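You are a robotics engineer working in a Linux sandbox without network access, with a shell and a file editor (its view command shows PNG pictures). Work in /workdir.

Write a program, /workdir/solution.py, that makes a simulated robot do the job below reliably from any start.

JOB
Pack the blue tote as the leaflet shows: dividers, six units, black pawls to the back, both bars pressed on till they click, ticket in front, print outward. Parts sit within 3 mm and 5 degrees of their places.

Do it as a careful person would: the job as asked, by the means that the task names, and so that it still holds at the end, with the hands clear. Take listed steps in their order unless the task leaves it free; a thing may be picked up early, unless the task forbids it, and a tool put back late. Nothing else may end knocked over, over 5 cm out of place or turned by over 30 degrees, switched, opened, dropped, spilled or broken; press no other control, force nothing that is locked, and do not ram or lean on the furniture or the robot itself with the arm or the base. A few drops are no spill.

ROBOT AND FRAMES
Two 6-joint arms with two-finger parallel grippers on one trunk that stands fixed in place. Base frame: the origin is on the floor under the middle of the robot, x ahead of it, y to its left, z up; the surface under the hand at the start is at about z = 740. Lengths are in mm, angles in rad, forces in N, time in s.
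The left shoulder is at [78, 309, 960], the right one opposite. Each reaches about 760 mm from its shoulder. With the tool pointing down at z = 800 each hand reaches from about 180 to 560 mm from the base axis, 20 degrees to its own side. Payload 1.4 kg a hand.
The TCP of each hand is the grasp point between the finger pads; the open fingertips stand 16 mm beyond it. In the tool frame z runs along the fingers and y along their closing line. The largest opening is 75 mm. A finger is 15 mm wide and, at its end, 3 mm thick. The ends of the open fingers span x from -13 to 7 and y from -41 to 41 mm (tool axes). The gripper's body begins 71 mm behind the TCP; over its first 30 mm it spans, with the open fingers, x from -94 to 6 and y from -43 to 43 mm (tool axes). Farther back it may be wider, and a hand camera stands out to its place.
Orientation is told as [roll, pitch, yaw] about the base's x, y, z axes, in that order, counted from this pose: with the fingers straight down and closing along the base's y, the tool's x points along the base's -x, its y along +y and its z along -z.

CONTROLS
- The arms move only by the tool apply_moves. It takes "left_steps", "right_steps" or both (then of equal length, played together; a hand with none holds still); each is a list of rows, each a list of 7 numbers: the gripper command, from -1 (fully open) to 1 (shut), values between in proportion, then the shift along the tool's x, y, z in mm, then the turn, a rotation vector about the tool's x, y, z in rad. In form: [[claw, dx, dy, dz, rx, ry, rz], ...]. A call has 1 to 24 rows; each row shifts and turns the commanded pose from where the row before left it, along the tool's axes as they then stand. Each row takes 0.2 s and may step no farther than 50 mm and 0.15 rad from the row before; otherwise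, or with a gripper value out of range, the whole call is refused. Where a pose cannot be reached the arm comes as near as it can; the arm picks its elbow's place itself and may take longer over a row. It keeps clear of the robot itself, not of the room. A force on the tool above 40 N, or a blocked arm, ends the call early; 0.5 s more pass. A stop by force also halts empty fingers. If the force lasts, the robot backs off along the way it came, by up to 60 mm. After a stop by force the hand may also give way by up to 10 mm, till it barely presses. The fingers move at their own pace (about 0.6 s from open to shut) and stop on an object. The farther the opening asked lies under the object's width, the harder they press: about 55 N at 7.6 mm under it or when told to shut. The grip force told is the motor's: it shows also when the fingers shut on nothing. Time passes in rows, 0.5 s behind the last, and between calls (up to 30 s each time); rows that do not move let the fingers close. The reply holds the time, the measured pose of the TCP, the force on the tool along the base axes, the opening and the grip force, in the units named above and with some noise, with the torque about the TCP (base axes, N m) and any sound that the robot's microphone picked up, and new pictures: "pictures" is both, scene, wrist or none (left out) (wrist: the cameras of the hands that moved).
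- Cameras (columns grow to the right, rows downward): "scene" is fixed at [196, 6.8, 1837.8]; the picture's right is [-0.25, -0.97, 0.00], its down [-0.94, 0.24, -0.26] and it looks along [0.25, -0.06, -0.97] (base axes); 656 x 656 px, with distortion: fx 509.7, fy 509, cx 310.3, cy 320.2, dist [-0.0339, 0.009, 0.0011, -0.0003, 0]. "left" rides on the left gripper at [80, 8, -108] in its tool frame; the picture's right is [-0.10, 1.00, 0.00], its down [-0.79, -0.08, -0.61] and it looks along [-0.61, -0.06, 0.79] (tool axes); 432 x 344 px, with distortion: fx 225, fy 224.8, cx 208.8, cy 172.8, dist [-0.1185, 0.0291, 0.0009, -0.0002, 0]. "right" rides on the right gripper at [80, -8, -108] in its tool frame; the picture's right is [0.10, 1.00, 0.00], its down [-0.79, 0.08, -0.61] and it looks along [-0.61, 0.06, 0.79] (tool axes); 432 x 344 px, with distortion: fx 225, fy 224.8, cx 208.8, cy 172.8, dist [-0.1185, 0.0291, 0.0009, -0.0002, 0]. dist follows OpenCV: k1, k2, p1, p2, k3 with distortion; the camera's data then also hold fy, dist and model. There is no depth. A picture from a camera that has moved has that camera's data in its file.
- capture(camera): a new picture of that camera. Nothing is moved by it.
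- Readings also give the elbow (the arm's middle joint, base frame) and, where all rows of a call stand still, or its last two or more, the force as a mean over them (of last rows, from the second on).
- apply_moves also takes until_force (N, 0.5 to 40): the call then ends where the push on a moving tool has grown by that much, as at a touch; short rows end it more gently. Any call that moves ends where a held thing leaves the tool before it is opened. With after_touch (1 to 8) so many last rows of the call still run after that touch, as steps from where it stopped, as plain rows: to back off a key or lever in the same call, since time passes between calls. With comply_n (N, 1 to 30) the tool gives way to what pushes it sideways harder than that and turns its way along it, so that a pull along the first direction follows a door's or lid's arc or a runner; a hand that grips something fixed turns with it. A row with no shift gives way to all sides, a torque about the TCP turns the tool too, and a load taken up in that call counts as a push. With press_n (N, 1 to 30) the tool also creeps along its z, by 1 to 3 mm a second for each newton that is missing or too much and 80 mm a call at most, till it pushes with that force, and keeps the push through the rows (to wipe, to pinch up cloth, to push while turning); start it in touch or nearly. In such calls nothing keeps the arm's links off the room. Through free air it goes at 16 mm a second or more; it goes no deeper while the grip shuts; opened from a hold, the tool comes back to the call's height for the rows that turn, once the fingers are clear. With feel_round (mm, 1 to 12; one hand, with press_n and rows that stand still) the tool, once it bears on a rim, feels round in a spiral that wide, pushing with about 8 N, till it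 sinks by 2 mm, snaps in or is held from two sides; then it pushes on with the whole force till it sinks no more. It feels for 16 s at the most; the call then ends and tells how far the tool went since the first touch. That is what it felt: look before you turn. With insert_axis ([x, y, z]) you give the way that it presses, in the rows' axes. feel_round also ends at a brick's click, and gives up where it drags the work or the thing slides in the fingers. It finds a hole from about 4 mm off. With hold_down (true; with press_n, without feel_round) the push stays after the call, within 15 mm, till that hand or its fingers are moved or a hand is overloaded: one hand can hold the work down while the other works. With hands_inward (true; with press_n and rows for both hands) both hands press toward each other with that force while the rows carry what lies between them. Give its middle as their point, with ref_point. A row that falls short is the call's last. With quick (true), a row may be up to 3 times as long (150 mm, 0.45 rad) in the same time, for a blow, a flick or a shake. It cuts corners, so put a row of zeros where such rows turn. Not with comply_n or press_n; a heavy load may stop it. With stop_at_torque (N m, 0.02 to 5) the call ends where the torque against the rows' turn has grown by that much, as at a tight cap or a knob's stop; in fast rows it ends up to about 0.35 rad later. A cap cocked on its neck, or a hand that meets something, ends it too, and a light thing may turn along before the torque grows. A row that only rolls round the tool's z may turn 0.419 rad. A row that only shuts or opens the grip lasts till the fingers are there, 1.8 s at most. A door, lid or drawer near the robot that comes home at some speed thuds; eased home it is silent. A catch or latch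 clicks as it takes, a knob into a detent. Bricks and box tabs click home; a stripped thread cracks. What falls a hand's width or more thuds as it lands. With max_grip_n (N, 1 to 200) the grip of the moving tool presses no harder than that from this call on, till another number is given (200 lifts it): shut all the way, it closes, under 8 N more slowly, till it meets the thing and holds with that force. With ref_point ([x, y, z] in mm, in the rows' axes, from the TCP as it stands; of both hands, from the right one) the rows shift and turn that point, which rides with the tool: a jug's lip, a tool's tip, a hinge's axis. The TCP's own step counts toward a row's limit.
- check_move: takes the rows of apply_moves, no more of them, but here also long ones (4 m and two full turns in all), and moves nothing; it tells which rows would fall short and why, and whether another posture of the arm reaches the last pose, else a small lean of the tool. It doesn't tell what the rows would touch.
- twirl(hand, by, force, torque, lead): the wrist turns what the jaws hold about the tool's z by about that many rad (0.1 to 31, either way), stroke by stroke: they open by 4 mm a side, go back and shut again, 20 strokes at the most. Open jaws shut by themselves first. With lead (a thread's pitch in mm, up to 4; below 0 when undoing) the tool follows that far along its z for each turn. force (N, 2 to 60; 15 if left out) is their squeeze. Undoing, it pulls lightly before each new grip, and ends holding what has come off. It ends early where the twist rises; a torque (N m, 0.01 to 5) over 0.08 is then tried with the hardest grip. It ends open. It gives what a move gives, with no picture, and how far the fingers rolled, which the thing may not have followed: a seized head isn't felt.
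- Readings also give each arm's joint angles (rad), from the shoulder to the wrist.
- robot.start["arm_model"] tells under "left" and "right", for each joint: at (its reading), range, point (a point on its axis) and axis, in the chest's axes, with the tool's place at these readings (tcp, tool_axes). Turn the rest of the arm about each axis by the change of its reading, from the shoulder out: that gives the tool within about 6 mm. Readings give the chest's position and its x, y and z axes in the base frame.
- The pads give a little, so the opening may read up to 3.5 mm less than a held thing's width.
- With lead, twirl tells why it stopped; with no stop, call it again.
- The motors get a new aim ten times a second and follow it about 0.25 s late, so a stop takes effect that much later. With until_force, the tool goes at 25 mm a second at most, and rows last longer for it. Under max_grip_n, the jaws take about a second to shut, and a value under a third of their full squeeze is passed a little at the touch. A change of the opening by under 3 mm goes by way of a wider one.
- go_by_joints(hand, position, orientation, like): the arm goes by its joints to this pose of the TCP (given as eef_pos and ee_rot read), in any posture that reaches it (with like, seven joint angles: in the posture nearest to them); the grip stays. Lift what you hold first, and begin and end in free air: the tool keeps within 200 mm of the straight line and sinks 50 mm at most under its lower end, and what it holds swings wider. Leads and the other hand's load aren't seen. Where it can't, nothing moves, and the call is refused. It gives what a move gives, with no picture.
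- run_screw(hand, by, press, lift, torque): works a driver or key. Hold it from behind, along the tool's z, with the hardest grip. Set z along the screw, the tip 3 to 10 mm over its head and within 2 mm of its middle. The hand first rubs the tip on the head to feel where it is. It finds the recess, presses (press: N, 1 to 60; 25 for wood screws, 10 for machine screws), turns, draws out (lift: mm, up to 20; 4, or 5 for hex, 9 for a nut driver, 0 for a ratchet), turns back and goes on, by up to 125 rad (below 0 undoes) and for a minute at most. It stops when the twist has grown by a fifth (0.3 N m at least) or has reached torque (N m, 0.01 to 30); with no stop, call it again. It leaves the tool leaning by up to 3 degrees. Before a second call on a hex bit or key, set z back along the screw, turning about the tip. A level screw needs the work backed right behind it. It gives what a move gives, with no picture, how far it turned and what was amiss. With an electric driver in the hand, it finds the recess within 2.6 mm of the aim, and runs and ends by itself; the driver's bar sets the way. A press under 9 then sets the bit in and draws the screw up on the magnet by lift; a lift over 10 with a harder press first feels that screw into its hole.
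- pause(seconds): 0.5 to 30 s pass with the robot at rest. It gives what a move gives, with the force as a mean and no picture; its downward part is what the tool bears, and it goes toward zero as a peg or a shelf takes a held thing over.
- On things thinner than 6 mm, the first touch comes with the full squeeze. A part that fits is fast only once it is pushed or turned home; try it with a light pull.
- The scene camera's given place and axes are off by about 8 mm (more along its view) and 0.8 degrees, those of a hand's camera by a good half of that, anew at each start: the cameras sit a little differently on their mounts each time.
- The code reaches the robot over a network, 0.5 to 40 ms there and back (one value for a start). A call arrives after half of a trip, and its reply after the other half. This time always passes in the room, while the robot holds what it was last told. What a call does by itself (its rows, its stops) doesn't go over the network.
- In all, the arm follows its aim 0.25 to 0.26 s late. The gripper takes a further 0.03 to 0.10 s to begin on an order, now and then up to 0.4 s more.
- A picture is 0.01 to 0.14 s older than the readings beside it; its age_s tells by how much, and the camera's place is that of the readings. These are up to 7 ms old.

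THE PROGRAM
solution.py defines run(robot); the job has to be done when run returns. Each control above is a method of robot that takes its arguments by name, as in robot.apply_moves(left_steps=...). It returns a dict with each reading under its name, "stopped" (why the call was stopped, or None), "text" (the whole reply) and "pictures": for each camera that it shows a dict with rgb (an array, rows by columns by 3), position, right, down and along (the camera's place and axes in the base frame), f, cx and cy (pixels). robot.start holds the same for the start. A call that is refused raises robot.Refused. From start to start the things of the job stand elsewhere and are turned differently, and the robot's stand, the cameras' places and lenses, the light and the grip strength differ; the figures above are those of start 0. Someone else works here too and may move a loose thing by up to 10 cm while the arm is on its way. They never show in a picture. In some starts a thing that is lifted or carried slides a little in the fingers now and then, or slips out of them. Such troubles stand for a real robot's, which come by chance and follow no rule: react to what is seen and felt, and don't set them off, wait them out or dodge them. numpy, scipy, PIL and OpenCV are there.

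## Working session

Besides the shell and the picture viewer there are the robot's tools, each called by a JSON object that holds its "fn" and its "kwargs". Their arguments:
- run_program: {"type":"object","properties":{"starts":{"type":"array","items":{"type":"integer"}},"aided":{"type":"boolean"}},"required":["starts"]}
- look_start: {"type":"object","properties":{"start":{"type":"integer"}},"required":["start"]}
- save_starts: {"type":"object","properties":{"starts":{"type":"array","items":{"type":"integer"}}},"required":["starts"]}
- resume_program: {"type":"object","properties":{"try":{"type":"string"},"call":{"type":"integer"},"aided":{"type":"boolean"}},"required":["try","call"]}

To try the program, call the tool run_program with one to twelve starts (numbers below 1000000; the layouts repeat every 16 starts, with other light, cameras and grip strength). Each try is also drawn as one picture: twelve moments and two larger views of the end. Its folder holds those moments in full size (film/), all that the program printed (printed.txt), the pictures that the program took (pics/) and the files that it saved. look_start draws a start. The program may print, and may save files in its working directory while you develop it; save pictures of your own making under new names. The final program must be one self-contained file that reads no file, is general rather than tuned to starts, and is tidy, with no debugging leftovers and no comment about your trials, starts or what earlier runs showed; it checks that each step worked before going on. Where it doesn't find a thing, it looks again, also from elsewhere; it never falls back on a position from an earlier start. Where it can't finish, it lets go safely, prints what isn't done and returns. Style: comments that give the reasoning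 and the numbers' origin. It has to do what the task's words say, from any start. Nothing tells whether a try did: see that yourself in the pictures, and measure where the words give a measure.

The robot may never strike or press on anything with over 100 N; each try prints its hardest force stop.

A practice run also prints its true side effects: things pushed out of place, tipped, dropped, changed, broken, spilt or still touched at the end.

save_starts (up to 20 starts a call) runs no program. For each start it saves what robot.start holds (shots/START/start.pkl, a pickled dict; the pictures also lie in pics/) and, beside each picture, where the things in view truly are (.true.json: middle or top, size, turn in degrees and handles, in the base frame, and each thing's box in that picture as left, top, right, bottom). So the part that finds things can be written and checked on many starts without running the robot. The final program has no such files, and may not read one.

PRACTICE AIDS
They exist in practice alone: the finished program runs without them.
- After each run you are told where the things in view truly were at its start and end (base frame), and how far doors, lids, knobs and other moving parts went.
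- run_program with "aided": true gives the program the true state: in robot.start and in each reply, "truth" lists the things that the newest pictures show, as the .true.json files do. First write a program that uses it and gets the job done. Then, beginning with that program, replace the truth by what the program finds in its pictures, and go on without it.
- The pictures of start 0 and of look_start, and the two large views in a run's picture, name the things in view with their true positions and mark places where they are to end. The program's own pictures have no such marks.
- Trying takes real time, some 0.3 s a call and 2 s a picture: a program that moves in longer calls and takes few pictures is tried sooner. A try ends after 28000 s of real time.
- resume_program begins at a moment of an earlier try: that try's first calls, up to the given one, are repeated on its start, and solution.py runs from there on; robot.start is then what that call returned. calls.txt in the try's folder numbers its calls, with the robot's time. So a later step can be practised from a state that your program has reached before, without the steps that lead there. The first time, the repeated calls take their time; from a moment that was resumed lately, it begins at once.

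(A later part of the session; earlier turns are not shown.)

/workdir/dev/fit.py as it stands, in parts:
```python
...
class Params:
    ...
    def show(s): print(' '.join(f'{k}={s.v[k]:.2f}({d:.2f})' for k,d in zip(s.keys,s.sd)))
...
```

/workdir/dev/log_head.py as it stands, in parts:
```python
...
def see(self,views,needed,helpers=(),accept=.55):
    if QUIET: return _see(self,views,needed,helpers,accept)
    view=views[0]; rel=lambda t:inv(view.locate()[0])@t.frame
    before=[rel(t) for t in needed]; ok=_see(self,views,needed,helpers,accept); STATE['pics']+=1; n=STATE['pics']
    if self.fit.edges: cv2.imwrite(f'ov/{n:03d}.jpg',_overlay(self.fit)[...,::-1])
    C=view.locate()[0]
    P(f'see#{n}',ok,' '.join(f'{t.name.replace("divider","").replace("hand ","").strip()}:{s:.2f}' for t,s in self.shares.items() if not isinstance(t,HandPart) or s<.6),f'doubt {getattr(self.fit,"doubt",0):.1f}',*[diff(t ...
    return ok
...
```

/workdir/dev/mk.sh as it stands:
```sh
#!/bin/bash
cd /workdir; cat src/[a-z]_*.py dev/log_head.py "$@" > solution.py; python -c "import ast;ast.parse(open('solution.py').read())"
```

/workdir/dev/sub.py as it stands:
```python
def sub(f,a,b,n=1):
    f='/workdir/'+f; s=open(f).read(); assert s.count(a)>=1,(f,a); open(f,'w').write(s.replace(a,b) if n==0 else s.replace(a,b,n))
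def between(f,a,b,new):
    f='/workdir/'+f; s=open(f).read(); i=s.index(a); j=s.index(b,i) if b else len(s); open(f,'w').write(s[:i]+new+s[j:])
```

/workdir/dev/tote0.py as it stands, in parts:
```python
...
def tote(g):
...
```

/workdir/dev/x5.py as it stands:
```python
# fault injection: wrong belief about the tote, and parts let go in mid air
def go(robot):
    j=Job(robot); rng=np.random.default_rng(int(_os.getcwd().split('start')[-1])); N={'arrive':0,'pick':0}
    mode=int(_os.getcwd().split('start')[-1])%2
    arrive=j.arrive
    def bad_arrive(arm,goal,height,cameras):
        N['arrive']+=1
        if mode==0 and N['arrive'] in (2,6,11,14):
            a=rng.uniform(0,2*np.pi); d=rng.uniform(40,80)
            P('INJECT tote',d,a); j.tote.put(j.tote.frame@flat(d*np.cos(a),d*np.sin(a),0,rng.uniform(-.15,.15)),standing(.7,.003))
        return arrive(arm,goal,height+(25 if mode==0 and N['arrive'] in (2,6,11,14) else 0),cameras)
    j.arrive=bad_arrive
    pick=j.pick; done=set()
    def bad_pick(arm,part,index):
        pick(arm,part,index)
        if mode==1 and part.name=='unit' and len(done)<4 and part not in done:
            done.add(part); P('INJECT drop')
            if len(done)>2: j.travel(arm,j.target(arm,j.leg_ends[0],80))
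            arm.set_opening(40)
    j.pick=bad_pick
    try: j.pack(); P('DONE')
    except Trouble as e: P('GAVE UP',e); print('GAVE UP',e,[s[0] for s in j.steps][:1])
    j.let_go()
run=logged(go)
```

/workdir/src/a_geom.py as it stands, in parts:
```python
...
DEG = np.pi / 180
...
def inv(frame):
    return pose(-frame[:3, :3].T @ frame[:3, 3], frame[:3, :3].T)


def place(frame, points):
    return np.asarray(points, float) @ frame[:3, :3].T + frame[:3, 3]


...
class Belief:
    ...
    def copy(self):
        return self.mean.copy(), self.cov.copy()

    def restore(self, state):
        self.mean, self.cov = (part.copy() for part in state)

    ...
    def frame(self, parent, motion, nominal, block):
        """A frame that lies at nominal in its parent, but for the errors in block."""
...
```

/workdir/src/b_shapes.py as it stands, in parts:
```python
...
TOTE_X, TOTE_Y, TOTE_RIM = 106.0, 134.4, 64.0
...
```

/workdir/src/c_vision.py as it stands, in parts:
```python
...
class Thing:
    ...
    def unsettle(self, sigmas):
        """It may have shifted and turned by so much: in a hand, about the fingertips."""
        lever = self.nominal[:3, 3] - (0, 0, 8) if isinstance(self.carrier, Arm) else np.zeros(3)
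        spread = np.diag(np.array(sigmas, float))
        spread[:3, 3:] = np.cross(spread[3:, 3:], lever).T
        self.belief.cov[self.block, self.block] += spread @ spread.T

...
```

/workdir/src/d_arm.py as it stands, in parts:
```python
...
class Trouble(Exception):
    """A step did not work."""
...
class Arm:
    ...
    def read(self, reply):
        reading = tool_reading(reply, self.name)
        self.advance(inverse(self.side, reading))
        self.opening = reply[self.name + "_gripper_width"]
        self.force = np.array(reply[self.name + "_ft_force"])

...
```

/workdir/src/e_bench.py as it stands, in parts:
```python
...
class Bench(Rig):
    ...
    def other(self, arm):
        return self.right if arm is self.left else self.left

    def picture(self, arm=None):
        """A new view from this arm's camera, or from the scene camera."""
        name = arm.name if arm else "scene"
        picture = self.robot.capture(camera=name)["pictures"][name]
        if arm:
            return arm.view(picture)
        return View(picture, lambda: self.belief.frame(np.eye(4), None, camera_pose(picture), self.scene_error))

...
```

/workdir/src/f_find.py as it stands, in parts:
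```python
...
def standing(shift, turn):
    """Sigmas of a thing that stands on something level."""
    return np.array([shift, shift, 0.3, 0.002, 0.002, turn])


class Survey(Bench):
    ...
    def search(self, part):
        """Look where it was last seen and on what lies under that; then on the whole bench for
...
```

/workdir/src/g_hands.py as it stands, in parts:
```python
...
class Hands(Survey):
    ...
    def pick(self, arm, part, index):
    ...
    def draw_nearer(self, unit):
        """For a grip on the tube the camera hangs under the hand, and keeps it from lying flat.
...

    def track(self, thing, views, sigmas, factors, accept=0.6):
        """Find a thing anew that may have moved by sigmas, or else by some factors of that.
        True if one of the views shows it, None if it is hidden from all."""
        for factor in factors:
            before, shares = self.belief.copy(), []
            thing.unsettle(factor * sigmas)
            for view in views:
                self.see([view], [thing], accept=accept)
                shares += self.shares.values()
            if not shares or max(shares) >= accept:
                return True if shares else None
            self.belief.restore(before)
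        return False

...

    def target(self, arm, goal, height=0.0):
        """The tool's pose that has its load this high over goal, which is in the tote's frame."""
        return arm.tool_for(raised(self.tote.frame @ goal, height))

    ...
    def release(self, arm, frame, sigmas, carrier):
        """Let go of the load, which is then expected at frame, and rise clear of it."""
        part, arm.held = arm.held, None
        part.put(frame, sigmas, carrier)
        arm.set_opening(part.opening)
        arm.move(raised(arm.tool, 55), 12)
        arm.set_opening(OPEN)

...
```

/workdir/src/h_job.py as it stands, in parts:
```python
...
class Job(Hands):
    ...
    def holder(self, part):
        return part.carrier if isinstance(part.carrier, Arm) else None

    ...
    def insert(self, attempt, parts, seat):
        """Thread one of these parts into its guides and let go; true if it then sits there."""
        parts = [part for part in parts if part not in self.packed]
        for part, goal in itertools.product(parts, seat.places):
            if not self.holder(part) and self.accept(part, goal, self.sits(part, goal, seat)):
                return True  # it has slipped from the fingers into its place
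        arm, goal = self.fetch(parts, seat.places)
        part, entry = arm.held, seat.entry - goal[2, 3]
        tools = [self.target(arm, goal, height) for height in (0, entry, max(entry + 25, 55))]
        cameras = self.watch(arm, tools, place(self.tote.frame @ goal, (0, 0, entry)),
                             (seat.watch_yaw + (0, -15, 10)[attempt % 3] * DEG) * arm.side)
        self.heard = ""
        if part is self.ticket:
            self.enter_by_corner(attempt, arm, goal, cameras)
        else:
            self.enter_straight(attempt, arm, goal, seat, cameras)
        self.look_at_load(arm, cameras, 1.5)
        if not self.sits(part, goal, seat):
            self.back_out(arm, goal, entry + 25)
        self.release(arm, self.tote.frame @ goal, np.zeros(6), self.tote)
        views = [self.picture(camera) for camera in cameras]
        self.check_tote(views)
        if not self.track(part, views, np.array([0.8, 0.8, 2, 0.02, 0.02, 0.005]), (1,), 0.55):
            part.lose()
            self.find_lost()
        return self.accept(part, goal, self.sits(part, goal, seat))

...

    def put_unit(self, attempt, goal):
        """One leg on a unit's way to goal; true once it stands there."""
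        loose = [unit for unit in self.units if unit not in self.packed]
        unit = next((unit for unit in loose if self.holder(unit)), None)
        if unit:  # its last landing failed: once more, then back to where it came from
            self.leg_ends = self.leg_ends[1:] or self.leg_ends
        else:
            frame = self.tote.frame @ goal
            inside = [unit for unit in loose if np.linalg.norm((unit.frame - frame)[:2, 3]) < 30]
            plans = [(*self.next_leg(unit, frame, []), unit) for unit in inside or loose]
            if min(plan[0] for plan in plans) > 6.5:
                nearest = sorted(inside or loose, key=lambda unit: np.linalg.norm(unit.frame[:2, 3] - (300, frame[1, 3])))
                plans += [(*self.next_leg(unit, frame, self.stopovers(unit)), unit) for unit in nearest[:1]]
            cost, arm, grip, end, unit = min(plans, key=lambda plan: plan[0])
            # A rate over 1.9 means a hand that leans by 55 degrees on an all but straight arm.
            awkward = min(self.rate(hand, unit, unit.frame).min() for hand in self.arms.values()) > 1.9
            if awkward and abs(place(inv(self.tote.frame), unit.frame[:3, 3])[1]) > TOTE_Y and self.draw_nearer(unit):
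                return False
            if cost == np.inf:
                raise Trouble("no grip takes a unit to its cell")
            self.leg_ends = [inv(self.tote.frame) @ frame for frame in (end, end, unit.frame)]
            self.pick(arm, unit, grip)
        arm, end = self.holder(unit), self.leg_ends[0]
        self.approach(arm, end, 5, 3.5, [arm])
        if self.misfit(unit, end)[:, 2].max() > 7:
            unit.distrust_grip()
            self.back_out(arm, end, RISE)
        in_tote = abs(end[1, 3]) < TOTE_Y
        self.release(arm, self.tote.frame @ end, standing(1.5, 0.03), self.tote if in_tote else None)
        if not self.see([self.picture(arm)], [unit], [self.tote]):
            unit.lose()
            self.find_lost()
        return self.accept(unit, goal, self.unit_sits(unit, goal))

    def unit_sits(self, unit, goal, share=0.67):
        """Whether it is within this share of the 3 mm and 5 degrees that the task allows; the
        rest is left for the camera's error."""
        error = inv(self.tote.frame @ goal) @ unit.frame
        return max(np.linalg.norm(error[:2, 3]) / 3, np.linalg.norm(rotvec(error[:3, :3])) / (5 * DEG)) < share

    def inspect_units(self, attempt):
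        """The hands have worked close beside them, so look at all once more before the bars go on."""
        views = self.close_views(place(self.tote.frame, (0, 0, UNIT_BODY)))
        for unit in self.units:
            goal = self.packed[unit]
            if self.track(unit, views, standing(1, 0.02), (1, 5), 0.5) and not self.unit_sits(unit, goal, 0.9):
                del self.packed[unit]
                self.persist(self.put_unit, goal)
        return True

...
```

```bash
cd /workdir/dev && cat > ed.py <<'E'
from sub import *
f='src/g_hands.py'
between(f,'    def track(self','    def target(self','''    def track(self, thing, views, *tries):
        """Find a thing anew. Each try tells the sigmas by which it may have moved, and the share of
        its edges that must show. True if one of the views shows it, None if it is hidden from all."""
        for sigmas, accept in tries:
            before, shares = self.belief.copy(), []
            thing.unsettle(sigmas)
            for view in views:
                self.see([view], [thing], accept=accept)
                shares += self.shares.values()
            if not shares or max(shares) >= accept:
                return True if shares else None
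            self.belief.restore(before)
        return False

    def check_tote(self, views):
        """The tote is light: a part that jams can drag it along. Away from its place it has to fit
        well, for its many parallel edges can be mistaken for each other. If it is missed again
        just after a search has found it, that is put down to the view."""
        near, far = standing(0.7, 0.003), standing(6, 0.03)
        missed = self.track(self.tote, views, (near, 0.55), (far, 0.7), (near, 0.45)) is False
        self.tote_lost = missed and not self.tote_lost
        if self.tote_lost:
            raise Trouble("the tote is not where it was")

    def look_at_load(self, arm, cameras, slide):
        """The load may have slid by so many mm in the fingers, and turned by as many degrees.
        Where it does not show, but the opening tells of it, it is taken to sit as before."""
        part, views = arm.held, [self.picture(camera) for camera in cameras]
        self.check_tote(views)
        sigmas = slide * np.array([1, 0.03, 1, 0.03 * DEG, DEG, DEG if part.round else 0.03 * DEG])
        found = self.track(part, views, (sigmas, 0.6), (3 * sigmas, 0.6), (sigmas, 0.5))
        if found is False and part.width < 6:
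            raise Trouble(f"the {part.name} is not seen in the hand")
        return found

''')
f='src/h_job.py'
sub(f,'''self.track(part, views, np.array([0.8, 0.8, 2, 0.02, 0.02, 0.005]), (1,), 0.55)''','''self.track(part, views, ([0.8, 0.8, 2, 0.02, 0.02, 0.005], 0.55))''')
sub(f,'''            if self.track(unit, views, standing(1, 0.02), (1, 5), 0.5) and not self.unit_sits(unit, goal, 0.9):
''','''            seen = self.track(unit, views, (standing(1, 0.02), 0.5), (standing(5, 0.1), 0.5))
            if seen and not self.unit_sits(unit, goal, 0.9):
''')
sub(f,'''            self.leg_ends = [inv(self.tote.frame) @ frame for frame in (end, end, unit.frame)]
            self.pick(arm, unit, grip)
        arm, end = self.holder(unit), self.leg_ends[0]
''','''            self.leg_ends = [self.anchored(frame) for frame in (end, end, unit.frame)]
            self.pick(arm, unit, grip)
        arm, (ground, spot) = self.holder(unit), self.leg_ends[0]
        end = inv(self.tote.frame) @ ground.frame @ spot
''')
sub(f,'''        in_tote = abs(end[1, 3]) < TOTE_Y
        self.release(arm, self.tote.frame @ end, standing(1.5, 0.03), self.tote if in_tote else None)
''','''        self.release(arm, self.tote.frame @ end, standing(1.5, 0.03), ground)
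''')
sub(f,'''            if awkward and abs(place(inv(self.tote.frame), unit.frame[:3, 3])[1]) > TOTE_Y and self.draw_nearer(unit):''',
'''            if awkward and self.anchored(unit.frame)[0] is not self.tote and self.draw_nearer(unit):''')
sub(f,'''    def put_unit(self''','''    def anchored(self, frame):
        """What a unit at frame stands on, and its place there: a cell moves with the tote."""
        in_tote = (abs(place(inv(self.tote.frame), frame[:3, 3])[:2]) < (TOTE_X, TOTE_Y)).all()
        ground = self.tote if in_tote else self.surroundings
        return ground, inv(ground.frame) @ frame

    def put_unit(self''')
E
python ed.py; sed -n '/^class Belief/,$p' ../src/a_geom.py | head -60; sed -n '/^class Thing/,/^class /p' ../src/c_vision.py | head -40; grep -n "class Thing" ../src/*.py
```

```text
class Belief:
    """Mean and covariance of all unknowns: the arms' errors and the things' poses.

    Frames report their pose together with a 6 x n matrix that tells how they
    move (shift at the origin, then turn) when the unknowns change.
    """

    def __init__(self):
        self.mean = np.zeros(0)
        self.cov = np.zeros((0, 0))

    def add(self, sigmas):
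        block = slice(len(self.mean), len(self.mean) + len(sigmas))
        self.mean = np.r_[self.mean, np.zeros(len(sigmas))]
        self.cov = np.pad(self.cov, (0, len(sigmas)))
        self.reset(block, sigmas)
        return block

    def copy(self):
        return self.mean.copy(), self.cov.copy()

    def restore(self, state):
        self.mean, self.cov = (part.copy() for part in state)

    def reset(self, block, sigmas):
        self.fade(block, np.zeros(len(sigmas)), sigmas)

    def fade(self, block, keep, sigmas):
        """Keep only a share of what is known of a block; the rest goes back to its prior."""
        self.mean[block] *= keep
        self.cov[block] *= keep[:, None]
        self.cov[:, block] *= keep
        self.loosen(block, np.sqrt(1 - keep**2) * sigmas)

    def loosen(self, block, sigmas):
        self.cov[block, block] += np.diag(np.square(sigmas))

    def tie(self, block, index, gains):
        """Let a block follow another unknown, besides its own spread."""
        self.cov[block] += np.outer(gains, self.cov[index])
        self.cov[:, block] += np.outer(self.cov[:, index], gains)

    def frame(self, parent, motion, nominal, block):
        """A frame that lies at nominal in its parent, but for the errors in block."""
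        error = self.mean[block]
        frame = parent @ pose(nominal[:3, 3] + error[:3], rot(error[3:]) @ nominal[:3, :3])
        motion = np.zeros((6, len(self.mean))) if motion is None else motion.copy()
        axes = parent[:3, :3]
        motion[:3, block] = np.c_[axes, np.cross(frame[:3, 3], axes.T).T]
        motion[3:, block] = np.c_[np.zeros((3, 3)), axes]
        return frame, motion
class Thing:
    """A rigid thing that stands in the room or rides with a carrier: a hand or the tote."""

    def __init__(self, belief, name, shape):
        self.belief, self.name, self.shape = belief, name, shape
        self.block = belief.add(np.zeros(6))
        self.carrier, self.nominal = None, None

    def put(self, frame, sigmas, carrier=None):
        """Forget the pose and start from frame, given in the room. The sigmas (mm and rad)
        count along the carrier's axes."""
        self.carrier = carrier
        self.nominal = inv(carrier.locate()[0]) @ frame if carrier else frame
        self.belief.reset(self.block, np.array(sigmas, float))

    def unsettle(self, sigmas):
        """It may have shifted and turned by so much: in a hand, about the fingertips."""
        lever = self.nominal[:3, 3] - (0, 0, 8) if isinstance(self.carrier, Arm) else np.zeros(3)
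        spread = np.diag(np.array(sigmas, float))
        spread[:3, 3:] = np.cross(spread[3:, 3:], lever).T
        self.belief.cov[self.block, self.block] += spread @ spread.T

    def locate(self):
        parent, motion = self.carrier.locate() if self.carrier else (np.eye(4), None)
        return self.belief.frame(parent, motion, self.nominal, self.block)

    @property
    def frame(self):
        return self.locate()[0]


class View:
../src/c_vision.py:8:class Thing:
```

```bash
cd /workdir && sed -i "s/mode=int(_os.getcwd().split('start')\[-1\])%2/mode=0 if int(_os.getcwd().split('start')[-1])%3==0 else 2/" dev/x5.py && dev/mk.sh dev/x5.py && grep -n "mode=" dev/x5.py | head -2; cat > dev/judge.py <<'E'
# judge RUN: end state from the truth in the last logged replies (aided runs)
import sys,glob,pickle,re,numpy as np
for d in sorted(glob.glob(f'/workdir/runs/{sys.argv[1]}_start*'),key=lambda s:int(s.split('start')[-1])):
    t=open(d+'/log.txt').read().split('\n')
    ev=[re.sub(r'^\[(\d+) \d+s\]\s*',r'\1 ',l)[:60].replace('TROUBLE ','').replace('the ','') for l in t if re.search('TROUBLE|GAVE|REFUSED|INJECT|Error|SEARCH',l)]
    print(d.split('start')[-1],'DONE' if any('DONE' in l for l in t) else 'FAIL',sum('PICK' in l for l in t),'picks;','; '.join(ev))
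E
```

```text
4:    mode=0 if int(_os.getcwd().split('start')[-1])%3==0 else 2
8:        if mode==0 and N['arrive'] in (2,6,11,14):
```

{"fn": "run_program", "kwargs": {"starts": [54,57,60,63,64,80,62,73,56,58,59,61], "aided": true}}

```text
start 54: the program ran to its end; ended at 1115 s after 635 calls; force stops 0; side effects: none; picture: runs/032_start54/film.png
truly, at the start (base frame, mm): long divider middle [490.0, -303.0, 777.0], turned 0.0 degrees; short divider middle [525.0, -227.0, 777.0], turned 0.0 degrees; short divider middle [506.0, -253.0, 777.0], turned -1.0 degrees; finished ratchet unit middle [402.0, 175.0, 767.0], turned -1.0 degrees; finished ratchet unit middle [382.0, 287.0, 767.0], turned 12.0 degrees; finished ratchet unit middle [516.0, 180.0, 767.0], turned -178.0 degrees; finished ratchet unit middle [518.0, 298.0, 767.0], turned 5.0 degrees; finished ratchet unit middle [650.0, 194.0, 767.0], turned 5.0 degrees; finished ratchet unit middle [676.0, 306.0, 767.0], turned 165.0 degrees; lot ticket middle [378.0, -248.0, 789.0], turned -90.0 degrees; yellow stacking bar middle [490.0, -341.0, 753.0], turned -90.0 degrees; yellow stacking bar middle [490.0, -381.0, 753.0], turned -90.0 degrees; folded blue t-shirt middle [369.0, 553.0, 769.0], turned -89.0 degrees; folded blue t-shirt middle [376.0, 556.0, 749.0], turned -91.0 degrees; jack board middle [354.0, -767.0, 755.0], turned -90.0 degrees; jack board middle [420.0, -767.0, 755.0], turned -90.0 degrees
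truly, at the end (base frame, mm): long divider middle [502.0, -35.0, 769.0], turned 90.0 degrees; short divider middle [502.0, -79.0, 769.0], turned 0.0 degrees; short divider middle [501.0, 10.0, 769.0], turned 0.0 degrees; finished ratchet unit middle [555.0, -36.0, 771.0], turned -179.0 degrees; finished ratchet unit middle [553.0, 55.0, 771.0], turned -180.0 degrees; finished ratchet unit middle [553.0, -125.0, 771.0], turned 180.0 degrees; finished ratchet unit middle [451.0, -124.0, 771.0], turned -179.0 degrees; finished ratchet unit middle [450.0, 53.0, 771.0], turned -180.0 degrees; finished ratchet unit middle [449.0, -35.0, 771.0], turned -180.0 degrees; lot ticket middle [394.0, -35.0, 791.0], turned -90.0 degrees; yellow stacking bar middle [502.0, -124.0, 805.0], turned -90.0 degrees; yellow stacking bar middle [502.0, 54.0, 805.0], turned -90.0 degrees; folded blue t-shirt middle [369.0, 553.0, 769.0], turned -89.0 degrees; folded blue t-shirt middle [376.0, 556.0, 749.0], turned -91.0 degrees; jack board middle [354.0, -767.0, 755.0], turned -90.0 degrees; jack board middle [420.0, -767.0, 755.0], turned -90.0 degrees

start 57: the program ran to its end; ended at 465 s after 248 calls; force stops 0; side effects: none; picture: runs/032_start57/film.png
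truly, at the start (base frame, mm): long divider middle [540.0, -303.0, 777.0], turned 0.0 degrees; short divider middle [575.0, -227.0, 777.0], turned 0.0 degrees; short divider middle [570.0, -281.0, 777.0], turned 0.0 degrees; finished ratchet unit middle [446.0, 178.0, 767.0], turned -5.0 degrees; finished ratchet unit middle [434.0, 288.0, 767.0], turned -5.0 degrees; finished ratchet unit middle [559.0, 181.0, 767.0], turned 178.0 degrees; finished ratchet unit middle [562.0, 306.0, 767.0], turned 11.0 degrees; finished ratchet unit middle [704.0, 196.0, 767.0], turned 4.0 degrees; finished ratchet unit middle [814.0, 222.0, 767.0], turned 178.0 degrees; lot ticket middle [428.0, -248.0, 789.0], turned -90.0 degrees; yellow stacking bar middle [540.0, -341.0, 753.0], turned -90.0 degrees; yellow stacking bar middle [540.0, -381.0, 753.0], turned -90.0 degrees; folded blue t-shirt middle [419.0, 553.0, 769.0], turned -89.0 degrees; folded blue t-shirt middle [426.0, 556.0, 749.0], turned -91.0 degrees; jack board middle [404.0, -767.0, 755.0], turned -90.0 degrees; jack board middle [470.0, -767.0, 755.0], turned -90.0 degrees
truly, at the end (base frame, mm): long divider middle [552.0, -35.0, 769.0], turned 90.0 degrees; short divider middle [553.0, -79.0, 769.0], turned 0.0 degrees; short divider middle [552.0, 10.0, 769.0], turned 0.0 degrees; finished ratchet unit middle [503.0, 56.0, 771.0], turned 180.0 degrees; finished ratchet unit middle [434.0, 288.0, 767.0], turned -5.0 degrees; finished ratchet unit middle [559.0, 181.0, 767.0], turned 178.0 degrees; finished ratchet unit middle [562.0, 306.0, 767.0], turned 11.0 degrees; finished ratchet unit middle [704.0, 196.0, 767.0], turned 4.0 degrees; lot ticket middle [428.0, -248.0, 789.0], turned -90.0 degrees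; yellow stacking bar middle [540.0, -341.0, 753.0], turned -90.0 degrees; yellow stacking bar middle [540.0, -381.0, 753.0], turned -90.0 degrees; folded blue t-shirt middle [419.0, 553.0, 769.0], turned -89.0 degrees; folded blue t-shirt middle [426.0, 556.0, 749.0], turned -91.0 degrees; jack board middle [404.0, -767.0, 755.0], turned -90.0 degrees; jack board middle [470.0, -767.0, 755.0], turned -90.0 degrees; jack board middle [404.0, -827.0, 755.0], turned -90.0 degrees
GAVE UP the left arm did not get there: None ['unit']

start 60: the program ran to its end; ended at 270 s after 125 calls; force stops 0; side effects: none; picture: runs/032_start60/film.png
truly, at the start (base frame, mm): long divider middle [440.0, -253.0, 777.0], turned 0.0 degrees; short divider middle [467.0, -188.0, 777.0], turned -4.0 degrees; short divider middle [475.0, -215.0, 777.0], turned 0.0 degrees; finished ratchet unit middle [335.0, 234.0, 767.0], turned 15.0 degrees; finished ratchet unit middle [333.0, 351.0, 767.0], turned 3.0 degrees; finished ratchet unit middle [472.0, 226.0, 767.0], turned -173.0 degrees; finished ratchet unit middle [463.0, 363.0, 767.0], turned 5.0 degrees; finished ratchet unit middle [587.0, 237.0, 767.0], turned 0.0 degrees; finished ratchet unit middle [619.0, 344.0, 767.0], turned -178.0 degrees; lot ticket middle [328.0, -198.0, 789.0], turned -90.0 degrees; yellow stacking bar middle [440.0, -291.0, 753.0], turned -90.0 degrees; yellow stacking bar middle [440.0, -331.0, 753.0], turned -90.0 degrees; folded blue t-shirt middle [319.0, 603.0, 769.0], turned -89.0 degrees; folded blue t-shirt middle [326.0, 606.0, 749.0], turned -91.0 degrees; blue tote middle [452.0, 15.0, 772.0], turned -90.0 degrees; leaflet middle [692.0, -25.0, 873.0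], turned -90.0 degrees
truly, at the end (base frame, mm): long divider middle [451.0, 15.0, 769.0], turned 90.0 degrees; short divider middle [467.0, -188.0, 777.0], turned -4.0 degrees; short divider middle [475.0, -215.0, 777.0], turned 0.0 degrees; finished ratchet unit middle [335.0, 234.0, 767.0], turned 15.0 degrees; finished ratchet unit middle [333.0, 351.0, 767.0], turned 3.0 degrees; finished ratchet unit middle [472.0, 226.0, 767.0], turned -173.0 degrees; finished ratchet unit middle [463.0, 363.0, 767.0], turned 5.0 degrees; finished ratchet unit middle [587.0, 237.0, 767.0], turned 0.0 degrees; finished ratchet unit middle [619.0, 344.0, 767.0], turned -178.0 degrees; lot ticket middle [328.0, -198.0, 789.0], turned -90.0 degrees; yellow stacking bar middle [440.0, -291.0, 753.0], turned -90.0 degrees; yellow stacking bar middle [440.0, -331.0, 753.0], turned -90.0 degrees; folded blue t-shirt middle [319.0, 603.0, 769.0], turned -89.0 degrees; folded blue t-shirt middle [326.0, 606.0, 749.0], turned -91.0 degrees; jack board middle [304.0, -717.0, 755.0], turned -90.0 degrees; jack board middle [370.0, -717.0, 755.0], turned -90.0 degrees
GAVE UP the short divider was not found ['short divider']

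start 63: the program ran to its end; ended at 1044 s after 571 calls; force stops 0; side effects: none; picture: runs/032_start63/film.png
truly, at the start (base frame, mm): long divider middle [490.0, -203.0, 777.0], turned 0.0 degrees; short divider middle [521.0, -136.0, 777.0], turned 0.0 degrees; short divider middle [526.0, -180.0, 777.0], turned 1.0 degrees; finished ratchet unit middle [378.0, 283.0, 767.0], turned -2.0 degrees; finished ratchet unit middle [384.0, 397.0, 767.0], turned 10.0 degrees; finished ratchet unit middle [502.0, 286.0, 767.0], turned -161.0 degrees; finished ratchet unit middle [506.0, 403.0, 767.0], turned -1.0 degrees; finished ratchet unit middle [621.0, 292.0, 767.0], turned 1.0 degrees; finished ratchet unit middle [629.0, 398.0, 767.0], turned -177.0 degrees; lot ticket middle [378.0, -148.0, 789.0], turned -90.0 degrees; yellow stacking bar middle [490.0, -241.0, 753.0], turned -90.0 degrees; yellow stacking bar middle [490.0, -281.0, 753.0], turned -90.0 degrees; blue tote middle [502.0, 65.0, 772.0], turned -90.0 degrees; jack board middle [354.0, -667.0, 755.0], turned -90.0 degrees; jack board middle [420.0, -667.0, 755.0], turned -90.0 degrees; jack board middle [354.0, -727.0, 755.0], turned -90.0 degrees
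truly, at the end (base frame, mm): long divider middle [502.0, 65.0, 769.0], turned 90.0 degrees; short divider middle [502.0, 110.0, 769.0], turned 0.0 degrees; short divider middle [502.0, 21.0, 769.0], turned 0.0 degrees; finished ratchet unit middle [556.0, 155.0, 771.0], turned -180.0 degrees; finished ratchet unit middle [451.0, -25.0, 771.0], turned -179.0 degrees; finished ratchet unit middle [554.0, -24.0, 771.0], turned -178.0 degrees; finished ratchet unit middle [450.0, 64.0, 771.0], turned -180.0 degrees; finished ratchet unit middle [452.0, 154.0, 771.0], turned 180.0 degrees; finished ratchet unit middle [554.0, 65.0, 771.0], turned -179.0 degrees; lot ticket middle [394.0, 65.0, 791.0], turned -90.0 degrees; yellow stacking bar middle [502.0, 154.0, 805.0], turned -90.0 degrees; yellow stacking bar middle [503.0, -24.0, 805.0], turned -90.0 degrees; folded blue t-shirt middle [369.0, 653.0, 769.0], turned -89.0 degrees; folded blue t-shirt middle [376.0, 656.0, 749.0], turned -91.0 degrees; jack board middle [354.0, -667.0, 755.0], turned -90.0 degrees; jack board middle [420.0, -667.0, 755.0], turned -90.0 degrees

start 64: the program ran to its end; ended at 1079 s after 651 calls; force stops 0; side effects: none; picture: runs/032_start64/film.png
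truly, at the start (base frame, mm): long divider middle [540.0, -353.0, 777.0], turned 0.0 degrees; short divider middle [575.0, -277.0, 777.0], turned 0.0 degrees; short divider middle [557.0, -307.0, 777.0], turned 0.0 degrees; finished ratchet unit middle [441.0, 126.0, 767.0], turned 11.0 degrees; finished ratchet unit middle [433.0, 240.0, 767.0], turned -7.0 degrees; finished ratchet unit middle [572.0, 143.0, 767.0], turned -178.0 degrees; finished ratchet unit middle [572.0, 259.0, 767.0], turned 0.0 degrees; finished ratchet unit middle [687.0, 137.0, 767.0], turned 0.0 degrees; finished ratchet unit middle [689.0, 245.0, 767.0], turned 180.0 degrees; lot ticket middle [428.0, -298.0, 789.0], turned -90.0 degrees; yellow stacking bar middle [540.0, -391.0, 753.0], turned -90.0 degrees; yellow stacking bar middle [540.0, -431.0, 753.0], turned -90.0 degrees; folded blue t-shirt middle [418.0, 503.0, 769.0], turned -89.0 degrees; folded blue t-shirt middle [425.0, 506.0, 749.0], turned -91.0 degrees; jack board middle [404.0, -817.0, 755.0], turned -90.0 degrees
truly, at the end (base frame, mm): long divider middle [553.0, -85.0, 769.0], turned 90.0 degrees; short divider middle [553.0, -129.0, 769.0], turned 0.0 degrees; short divider middle [552.0, -40.0, 769.0], turned 0.0 degrees; finished ratchet unit middle [501.0, -173.0, 771.0], turned 180.0 degrees; finished ratchet unit middle [604.0, -83.0, 771.0], turned -180.0 degrees; finished ratchet unit middle [605.0, -174.0, 771.0], turned -180.0 degrees; finished ratchet unit middle [499.0, -83.0, 771.0], turned 180.0 degrees; finished ratchet unit middle [501.0, 3.0, 771.0], turned -179.0 degrees; finished ratchet unit middle [606.0, 4.0, 771.0], turned -179.0 degrees; lot ticket middle [445.0, -85.0, 791.0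], turned -90.0 degrees; yellow stacking bar middle [553.0, 4.0, 805.0], turned -90.0 degrees; yellow stacking bar middle [553.0, -174.0, 805.0], turned -90.0 degrees; folded blue t-shirt middle [418.0, 503.0, 769.0], turned -89.0 degrees; folded blue t-shirt middle [425.0, 506.0, 749.0], turned -91.0 degrees; jack board middle [404.0, -817.0, 755.0], turned -90.0 degrees

start 80: the program ran to its end; ended at 1148 s after 661 calls; force stops 0; side effects: none; picture: runs/032_start80/film.png
truly, at the start (base frame, mm): long divider middle [540.0, -353.0, 777.0], turned 0.0 degrees; short divider middle [575.0, -277.0, 777.0], turned 0.0 degrees; short divider middle [557.0, -307.0, 777.0], turned 0.0 degrees; finished ratchet unit middle [441.0, 126.0, 767.0], turned 11.0 degrees; finished ratchet unit middle [433.0, 239.0, 767.0], turned -7.0 degrees; finished ratchet unit middle [572.0, 143.0, 767.0], turned -178.0 degrees; finished ratchet unit middle [572.0, 259.0, 767.0], turned 0.0 degrees; finished ratchet unit middle [687.0, 137.0, 767.0], turned 0.0 degrees; finished ratchet unit middle [689.0, 244.0, 767.0], turned 180.0 degrees; lot ticket middle [428.0, -298.0, 789.0], turned -90.0 degrees; yellow stacking bar middle [540.0, -391.0, 753.0], turned -90.0 degrees; yellow stacking bar middle [540.0, -431.0, 753.0], turned -90.0 degrees; folded blue t-shirt middle [419.0, 503.0, 769.0], turned -89.0 degrees; folded blue t-shirt middle [426.0, 506.0, 749.0], turned -91.0 degrees; jack board middle [404.0, -817.0, 755.0], turned -90.0 degrees
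truly, at the end (base frame, mm): long divider middle [552.0, -85.0, 769.0], turned 90.0 degrees; short divider middle [552.0, -129.0, 769.0], turned 0.0 degrees; short divider middle [552.0, -41.0, 769.0], turned 0.0 degrees; finished ratchet unit middle [604.0, -84.0, 771.0], turned 180.0 degrees; finished ratchet unit middle [605.0, 3.0, 771.0], turned -179.0 degrees; finished ratchet unit middle [604.0, -174.0, 771.0], turned 179.0 degrees; finished ratchet unit middle [499.0, -84.0, 771.0], turned -179.0 degrees; finished ratchet unit middle [501.0, 4.0, 771.0], turned -179.0 degrees; finished ratchet unit middle [502.0, -175.0, 771.0], turned -180.0 degrees; lot ticket middle [444.0, -85.0, 791.0], turned -90.0 degrees; yellow stacking bar middle [552.0, 4.0, 805.0], turned -90.0 degrees; yellow stacking bar middle [552.0, -174.0, 805.0], turned -90.0 degrees; folded blue t-shirt middle [419.0, 503.0, 769.0], turned -89.0 degrees; folded blue t-shirt middle [426.0, 506.0, 749.0], turned -91.0 degrees; jack board middle [404.0, -817.0, 755.0], turned -90.0 degrees

start 62: the program ran to its end; ended at 1102 s after 645 calls; force stops 0; side effects: none; picture: runs/032_start62/film.png
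truly, at the start (base frame, mm): long divider middle [540.0, -353.0, 777.0], turned 0.0 degrees; short divider middle [564.0, -289.0, 777.0], turned -2.0 degrees; short divider middle [575.0, -315.0, 777.0], turned 0.0 degrees; finished ratchet unit middle [435.0, 132.0, 767.0], turned 13.0 degrees; finished ratchet unit middle [429.0, 247.0, 767.0], turned -20.0 degrees; finished ratchet unit middle [565.0, 135.0, 767.0], turned 167.0 degrees; finished ratchet unit middle [560.0, 257.0, 767.0], turned 5.0 degrees; finished ratchet unit middle [704.0, 145.0, 767.0], turned 4.0 degrees; finished ratchet unit middle [725.0, 254.0, 767.0], turned -170.0 degrees; lot ticket middle [428.0, -298.0, 789.0], turned -90.0 degrees; yellow stacking bar middle [540.0, -391.0, 753.0], turned -90.0 degrees; yellow stacking bar middle [540.0, -431.0, 753.0], turned -90.0 degrees; folded blue t-shirt middle [419.0, 503.0, 769.0], turned -89.0 degrees; folded blue t-shirt middle [426.0, 506.0, 749.0], turned -91.0 degrees; jack board middle [404.0, -817.0, 755.0], turned -90.0 degrees
truly, at the end (base frame, mm): long divider middle [553.0, -84.0, 769.0], turned 90.0 degrees; short divider middle [553.0, -39.0, 769.0], turned 0.0 degrees; short divider middle [553.0, -128.0, 769.0], turned 0.0 degrees; finished ratchet unit middle [499.0, -172.0, 771.0], turned 180.0 degrees; finished ratchet unit middle [605.0, -82.0, 771.0], turned 180.0 degrees; finished ratchet unit middle [604.0, -172.0, 771.0], turned 179.0 degrees; finished ratchet unit middle [606.0, 4.0, 771.0], turned -180.0 degrees; finished ratchet unit middle [501.0, 3.0, 771.0], turned 180.0 degrees; finished ratchet unit middle [500.0, -84.0, 771.0], turned 180.0 degrees; lot ticket middle [445.0, -85.0, 791.0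], turned -90.0 degrees; yellow stacking bar middle [553.0, 5.0, 805.0], turned -90.0 degrees; yellow stacking bar middle [552.0, -173.0, 805.0], turned -90.0 degrees; folded blue t-shirt middle [419.0, 503.0, 769.0], turned -89.0 degrees; folded blue t-shirt middle [426.0, 506.0, 749.0], turned -91.0 degrees; jack board middle [404.0, -817.0, 755.0], turned -90.0 degrees

start 73: the program ran to its end; ended at 1162 s after 663 calls; force stops 0; side effects: none; picture: runs/032_start73/film.png
truly, at the start (base frame, mm): long divider middle [540.0, -303.0, 777.0], turned 0.0 degrees; short divider middle [575.0, -227.0, 777.0], turned 0.0 degrees; short divider middle [570.0, -281.0, 777.0], turned 0.0 degrees; finished ratchet unit middle [446.0, 178.0, 767.0], turned -5.0 degrees; finished ratchet unit middle [434.0, 288.0, 767.0], turned -5.0 degrees; finished ratchet unit middle [559.0, 181.0, 767.0], turned 178.0 degrees; finished ratchet unit middle [562.0, 306.0, 767.0], turned 11.0 degrees; finished ratchet unit middle [704.0, 196.0, 767.0], turned 4.0 degrees; finished ratchet unit middle [814.0, 222.0, 767.0], turned 178.0 degrees; lot ticket middle [428.0, -248.0, 789.0], turned -90.0 degrees; yellow stacking bar middle [540.0, -341.0, 753.0], turned -90.0 degrees; yellow stacking bar middle [540.0, -381.0, 753.0], turned -90.0 degrees; folded blue t-shirt middle [419.0, 553.0, 769.0], turned -89.0 degrees; folded blue t-shirt middle [426.0, 556.0, 749.0], turned -91.0 degrees; jack board middle [404.0, -767.0, 755.0], turned -90.0 degrees; jack board middle [470.0, -767.0, 755.0], turned -90.0 degrees
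truly, at the end (base frame, mm): long divider middle [553.0, -34.0, 769.0], turned 90.0 degrees; short divider middle [553.0, -78.0, 769.0], turned 0.0 degrees; short divider middle [553.0, 11.0, 769.0], turned 0.0 degrees; finished ratchet unit middle [604.0, -122.0, 771.0], turned -180.0 degrees; finished ratchet unit middle [606.0, -35.0, 771.0], turned 179.0 degrees; finished ratchet unit middle [501.0, -122.0, 771.0], turned 179.0 degrees; finished ratchet unit middle [607.0, 55.0, 771.0], turned -180.0 degrees; finished ratchet unit middle [501.0, -33.0, 771.0], turned 180.0 degrees; finished ratchet unit middle [500.0, 55.0, 771.0], turned -180.0 degrees; lot ticket middle [445.0, -33.0, 791.0], turned -90.0 degrees; yellow stacking bar middle [552.0, -123.0, 805.0], turned -90.0 degrees; yellow stacking bar middle [553.0, 55.0, 805.0], turned -90.0 degrees; folded blue t-shirt middle [419.0, 553.0, 769.0], turned -89.0 degrees; folded blue t-shirt middle [426.0, 556.0, 749.0], turned -91.0 degrees; jack board middle [404.0, -767.0, 755.0], turned -90.0 degrees; jack board middle [470.0, -767.0, 755.0], turned -90.0 degrees

start 56: the program ran to its end; ended at 945 s after 552 calls; force stops 0; side effects: none; picture: runs/032_start56/film.png
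truly, at the start (base frame, mm): long divider middle [490.0, -203.0, 777.0], turned 0.0 degrees; short divider middle [526.0, -140.0, 777.0], turned 3.0 degrees; short divider middle [525.0, -165.0, 777.0], turned 0.0 degrees; finished ratchet unit middle [400.0, 284.0, 767.0], turned 3.0 degrees; finished ratchet unit middle [390.0, 388.0, 767.0], turned -6.0 degrees; finished ratchet unit middle [509.0, 288.0, 767.0], turned -180.0 degrees; finished ratchet unit middle [505.0, 406.0, 767.0], turned 9.0 degrees; finished ratchet unit middle [692.0, 293.0, 767.0], turned 4.0 degrees; finished ratchet unit middle [653.0, 395.0, 767.0], turned 174.0 degrees; lot ticket middle [378.0, -148.0, 789.0], turned -90.0 degrees; yellow stacking bar middle [490.0, -241.0, 753.0], turned -90.0 degrees; yellow stacking bar middle [490.0, -281.0, 753.0], turned -90.0 degrees; blue tote middle [502.0, 65.0, 772.0], turned -90.0 degrees; jack board middle [354.0, -667.0, 755.0], turned -90.0 degrees; jack board middle [420.0, -667.0, 755.0], turned -90.0 degrees; jack board middle [354.0, -727.0, 755.0], turned -90.0 degrees
truly, at the end (base frame, mm): long divider middle [504.0, 65.0, 769.0], turned 89.0 degrees; short divider middle [504.0, 109.0, 769.0], turned 0.0 degrees; short divider middle [503.0, 21.0, 769.0], turned 0.0 degrees; finished ratchet unit middle [451.0, 65.0, 771.0], turned 180.0 degrees; finished ratchet unit middle [449.0, -23.0, 771.0], turned 180.0 degrees; finished ratchet unit middle [555.0, -23.0, 771.0], turned 179.0 degrees; finished ratchet unit middle [556.0, 153.0, 771.0], turned 180.0 degrees; finished ratchet unit middle [450.0, 155.0, 771.0], turned -180.0 degrees; finished ratchet unit middle [553.0, 64.0, 771.0], turned 179.0 degrees;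 lot ticket middle [395.0, 66.0, 791.0], turned -91.0 degrees; yellow stacking bar middle [504.0, 154.0, 805.0], turned -90.0 degrees; yellow stacking bar middle [503.0, -24.0, 805.0], turned -90.0 degrees; folded blue t-shirt middle [369.0, 653.0, 769.0], turned -89.0 degrees; folded blue t-shirt middle [376.0, 656.0, 749.0], turned -91.0 degrees; jack board middle [354.0, -667.0, 755.0], turned -90.0 degrees; jack board middle [420.0, -667.0, 755.0], turned -90.0 degrees

start 58: the program ran to its end; ended at 951 s after 556 calls; force stops 0; side effects: none; picture: runs/032_start58/film.png
truly, at the start (base frame, mm): long divider middle [540.0, -203.0, 777.0], turned 0.0 degrees; short divider middle [575.0, -127.0, 777.0], turned 0.0 degrees; short divider middle [566.0, -181.0, 777.0], turned -1.0 degrees; finished ratchet unit middle [444.0, 271.0, 767.0], turned 3.0 degrees; finished ratchet unit middle [434.0, 374.0, 767.0], turned -7.0 degrees; finished ratchet unit middle [570.0, 276.0, 767.0], turned -177.0 degrees; finished ratchet unit middle [545.0, 407.0, 767.0], turned -1.0 degrees; finished ratchet unit middle [687.0, 287.0, 767.0], turned 0.0 degrees; finished ratchet unit middle [715.0, 391.0, 767.0], turned 171.0 degrees; lot ticket middle [428.0, -148.0, 789.0], turned -90.0 degrees; yellow stacking bar middle [540.0, -241.0, 753.0], turned -90.0 degrees; yellow stacking bar middle [540.0, -281.0, 753.0], turned -90.0 degrees; blue tote middle [552.0, 65.0, 772.0], turned -90.0 degrees; jack board middle [404.0, -667.0, 755.0], turned -90.0 degrees; jack board middle [470.0, -667.0, 755.0], turned -90.0 degrees; jack board middle [404.0, -727.0, 755.0], turned -90.0 degrees
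truly, at the end (base frame, mm): long divider middle [552.0, 66.0, 769.0], turned 90.0 degrees; short divider middle [553.0, 111.0, 769.0], turned 0.0 degrees; short divider middle [552.0, 22.0, 769.0], turned 0.0 degrees; finished ratchet unit middle [604.0, 64.0, 771.0], turned -180.0 degrees; finished ratchet unit middle [500.0, -23.0, 771.0], turned 180.0 degrees; finished ratchet unit middle [604.0, -24.0, 771.0], turned -179.0 degrees; finished ratchet unit middle [605.0, 155.0, 771.0], turned 180.0 degrees; finished ratchet unit middle [500.0, 154.0, 771.0], turned -179.0 degrees; finished ratchet unit middle [498.0, 65.0, 771.0], turned 180.0 degrees; lot ticket middle [445.0, 67.0, 791.0], turned -90.0 degrees; yellow stacking bar middle [552.0, 155.0, 805.0], turned -90.0 degrees; yellow stacking bar middle [552.0, -23.0, 805.0], turned -90.0 degrees; folded blue t-shirt middle [419.0, 653.0, 769.0], turned -89.0 degrees; folded blue t-shirt middle [426.0, 656.0, 749.0], turned -91.0 degrees; jack board middle [404.0, -667.0, 755.0], turned -90.0 degrees; jack board middle [404.0, -727.0, 755.0], turned -90.0 degrees

start 59: the program ran to its end; ended at 1024 s after 589 calls; force stops 0; side effects: none; picture: runs/032_start59/film.png
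truly, at the start (base frame, mm): long divider middle [540.0, -253.0, 777.0], turned 0.0 degrees; short divider middle [575.0, -177.0, 777.0], turned 0.0 degrees; short divider middle [570.0, -211.0, 777.0], turned -4.0 degrees; finished ratchet unit middle [425.0, 238.0, 767.0], turned -7.0 degrees; finished ratchet unit middle [442.0, 361.0, 767.0], turned -3.0 degrees; finished ratchet unit middle [552.0, 234.0, 767.0], turned 168.0 degrees; finished ratchet unit middle [573.0, 354.0, 767.0], turned 6.0 degrees; finished ratchet unit middle [687.0, 237.0, 767.0], turned 0.0 degrees; finished ratchet unit middle [701.0, 362.0, 767.0], turned 177.0 degrees; lot ticket middle [428.0, -198.0, 789.0], turned -90.0 degrees; yellow stacking bar middle [540.0, -291.0, 753.0], turned -90.0 degrees; yellow stacking bar middle [540.0, -331.0, 753.0], turned -90.0 degrees; folded blue t-shirt middle [419.0, 603.0, 769.0], turned -89.0 degrees; folded blue t-shirt middle [426.0, 606.0, 749.0], turned -91.0 degrees; jack board middle [404.0, -717.0, 755.0], turned -90.0 degrees; jack board middle [470.0, -717.0, 755.0], turned -90.0 degrees
truly, at the end (base frame, mm): long divider middle [551.0, 15.0, 769.0], turned 90.0 degrees; short divider middle [551.0, -30.0, 769.0], turned 0.0 degrees; short divider middle [552.0, 60.0, 769.0], turned 0.0 degrees; finished ratchet unit middle [603.0, -73.0, 771.0], turned -180.0 degrees; finished ratchet unit middle [604.0, 14.0, 771.0], turned -179.0 degrees; finished ratchet unit middle [498.0, -72.0, 771.0], turned -179.0 degrees; finished ratchet unit middle [499.0, 15.0, 771.0], turned 180.0 degrees; finished ratchet unit middle [500.0, 104.0, 771.0], turned -179.0 degrees; finished ratchet unit middle [604.0, 104.0, 771.0],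 turned -180.0 degrees; lot ticket middle [444.0, 15.0, 791.0], turned -90.0 degrees; yellow stacking bar middle [552.0, -74.0, 805.0], turned -90.0 degrees; yellow stacking bar middle [552.0, 104.0, 805.0], turned -90.0 degrees; folded blue t-shirt middle [419.0, 603.0, 769.0], turned -89.0 degrees; jack board middle [404.0, -717.0, 755.0], turned -90.0 degrees; jack board middle [470.0, -717.0, 755.0], turned -90.0 degrees; jack board middle [404.0, -777.0, 755.0], turned -90.0 degrees

start 61: the program ran to its end; ended at 899 s after 504 calls; force stops 0; side effects: none; picture: runs/032_start61/film.png
truly, at the start (base frame, mm): long divider middle [390.0, -153.0, 777.0], turned 0.0 degrees; short divider middle [425.0, -77.0, 777.0], turned 0.0 degrees; short divider middle [411.0, -123.0, 777.0], turned 1.0 degrees; finished ratchet unit middle [306.0, 329.0, 767.0], turned 0.0 degrees; finished ratchet unit middle [283.0, 432.0, 767.0], turned -17.0 degrees; finished ratchet unit middle [427.0, 333.0, 767.0], turned 175.0 degrees; finished ratchet unit middle [416.0, 446.0, 767.0], turned 18.0 degrees; finished ratchet unit middle [548.0, 342.0, 767.0], turned 6.0 degrees; finished ratchet unit middle [550.0, 449.0, 767.0], turned 166.0 degrees; lot ticket middle [278.0, -98.0, 789.0], turned -90.0 degrees; yellow stacking bar middle [390.0, -191.0, 753.0], turned -90.0 degrees; yellow stacking bar middle [390.0, -231.0, 753.0], turned -90.0 degrees; blue tote middle [402.0, 115.0, 772.0], turned -90.0 degrees; leaflet middle [642.0, 75.0, 873.0], turned -90.0 degrees
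truly, at the end (base frame, mm): long divider middle [404.0, 114.0, 769.0], turned 90.0 degrees; short divider middle [404.0, 159.0, 769.0], turned -1.0 degrees; short divider middle [403.0, 70.0, 769.0], turned 0.0 degrees; finished ratchet unit middle [457.0, 114.0, 771.0], turned 180.0 degrees; finished ratchet unit middle [351.0, 25.0, 771.0], turned 180.0 degrees; finished ratchet unit middle [455.0, 27.0, 771.0], turned 179.0 degrees; finished ratchet unit middle [458.0, 203.0, 771.0], turned -180.0 degrees; finished ratchet unit middle [353.0, 204.0, 771.0], turned 179.0 degrees; finished ratchet unit middle [352.0, 115.0, 771.0], turned 179.0 degrees; lot ticket middle [297.0, 115.0, 791.0], turned -90.0 degrees; yellow stacking bar middle [405.0, 203.0, 805.0], turned -90.0 degrees; yellow stacking bar middle [404.0, 25.0, 805.0], turned -90.0 degrees; jack board middle [254.0, -617.0, 755.0], turned -90.0 degrees; jack board middle [320.0, -617.0, 755.0], turned -90.0 degrees; jack board middle [254.0, -677.0, 755.0], turned -90.0 degrees; jack board middle [320.0, -677.0, 755.0], turned -90.0 degrees
```

```bash
cd /workdir && python dev/judge.py 032 | cut -c1-700
```

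```text
54 DONE 17 picks; 96 INJECT tote 60.74319883531815 1.3977042770418546; 103 tote is not where it was; 221 unit is not where it was; 222 SEARCH unit [677.3 302.7 739.9] r[  0.    0.  -14.5]; 246 INJECT tote 43.44481552727094 3.6281607001790666; 250 tote is not where it was; 360 INJECT tote 45.142871992572616 4.195198834353302; 363 tote is not where it was; 419 INJECT tote 58.98268846823049 5.853441659284702; 422 tote is not where it was
56 DONE 13 picks; 155 short divider does not go in; 440 bar does not go in
57 FAIL 5 picks; 106 INJECT tote 58.73247872870274 4.298746176928398; 110 tote is not where it was; 226 INJECT tote 55.752863448731915 2.1382924164799113; 229 tote is not where it was; 230 GAVE UP left arm did not get there: None
58 DONE 14 picks; 
59 DONE 16 picks; 
60 FAIL 2 picks; 88 short divider is not where it was; 88 SEARCH short divider [ 470.  -231.6  752. ] r[ 0.  -0.  -; 124 GAVE UP short divider was not found
61 DONE 12 picks; 
62 DONE 18 picks; 432 unit is not where it was; 433 SEARCH unit [701.4 139.9 740. ] r[  -0.   -0. -176.]
63 DONE 13 picks; 96 INJECT tote 79.69035475438494 3.5190824803486023; 100 tote is not where it was; 169 short divider does not go in; 210 INJECT tote 48.01516434395902 3.174815701017001; 215 tote is not where it was; 339 INJECT tote 51.512513385434076 2.3098233185999373; 343 tote is not where it was; 372 unit is not where it was; 372 SEARCH unit [621.9 286.6 740. ] r[   0.     0.  -179.3]; 440 INJECT tote 59.78755892808347 6.217127779902966; 445 tote is not where it was; 476 right arm did not get there: None
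64 DONE 16 picks; 154 short divider does not go in
73 DONE 17 picks; 497 SEARCH unit [718.3 233.8 740.4] r[ 0.  0. -1.]
80 DONE 18 picks; 205 unit is not where it was; 206 SEARCH unit [435.8 124.3 740.1] r[  -0.    -0.  -169.3]
```

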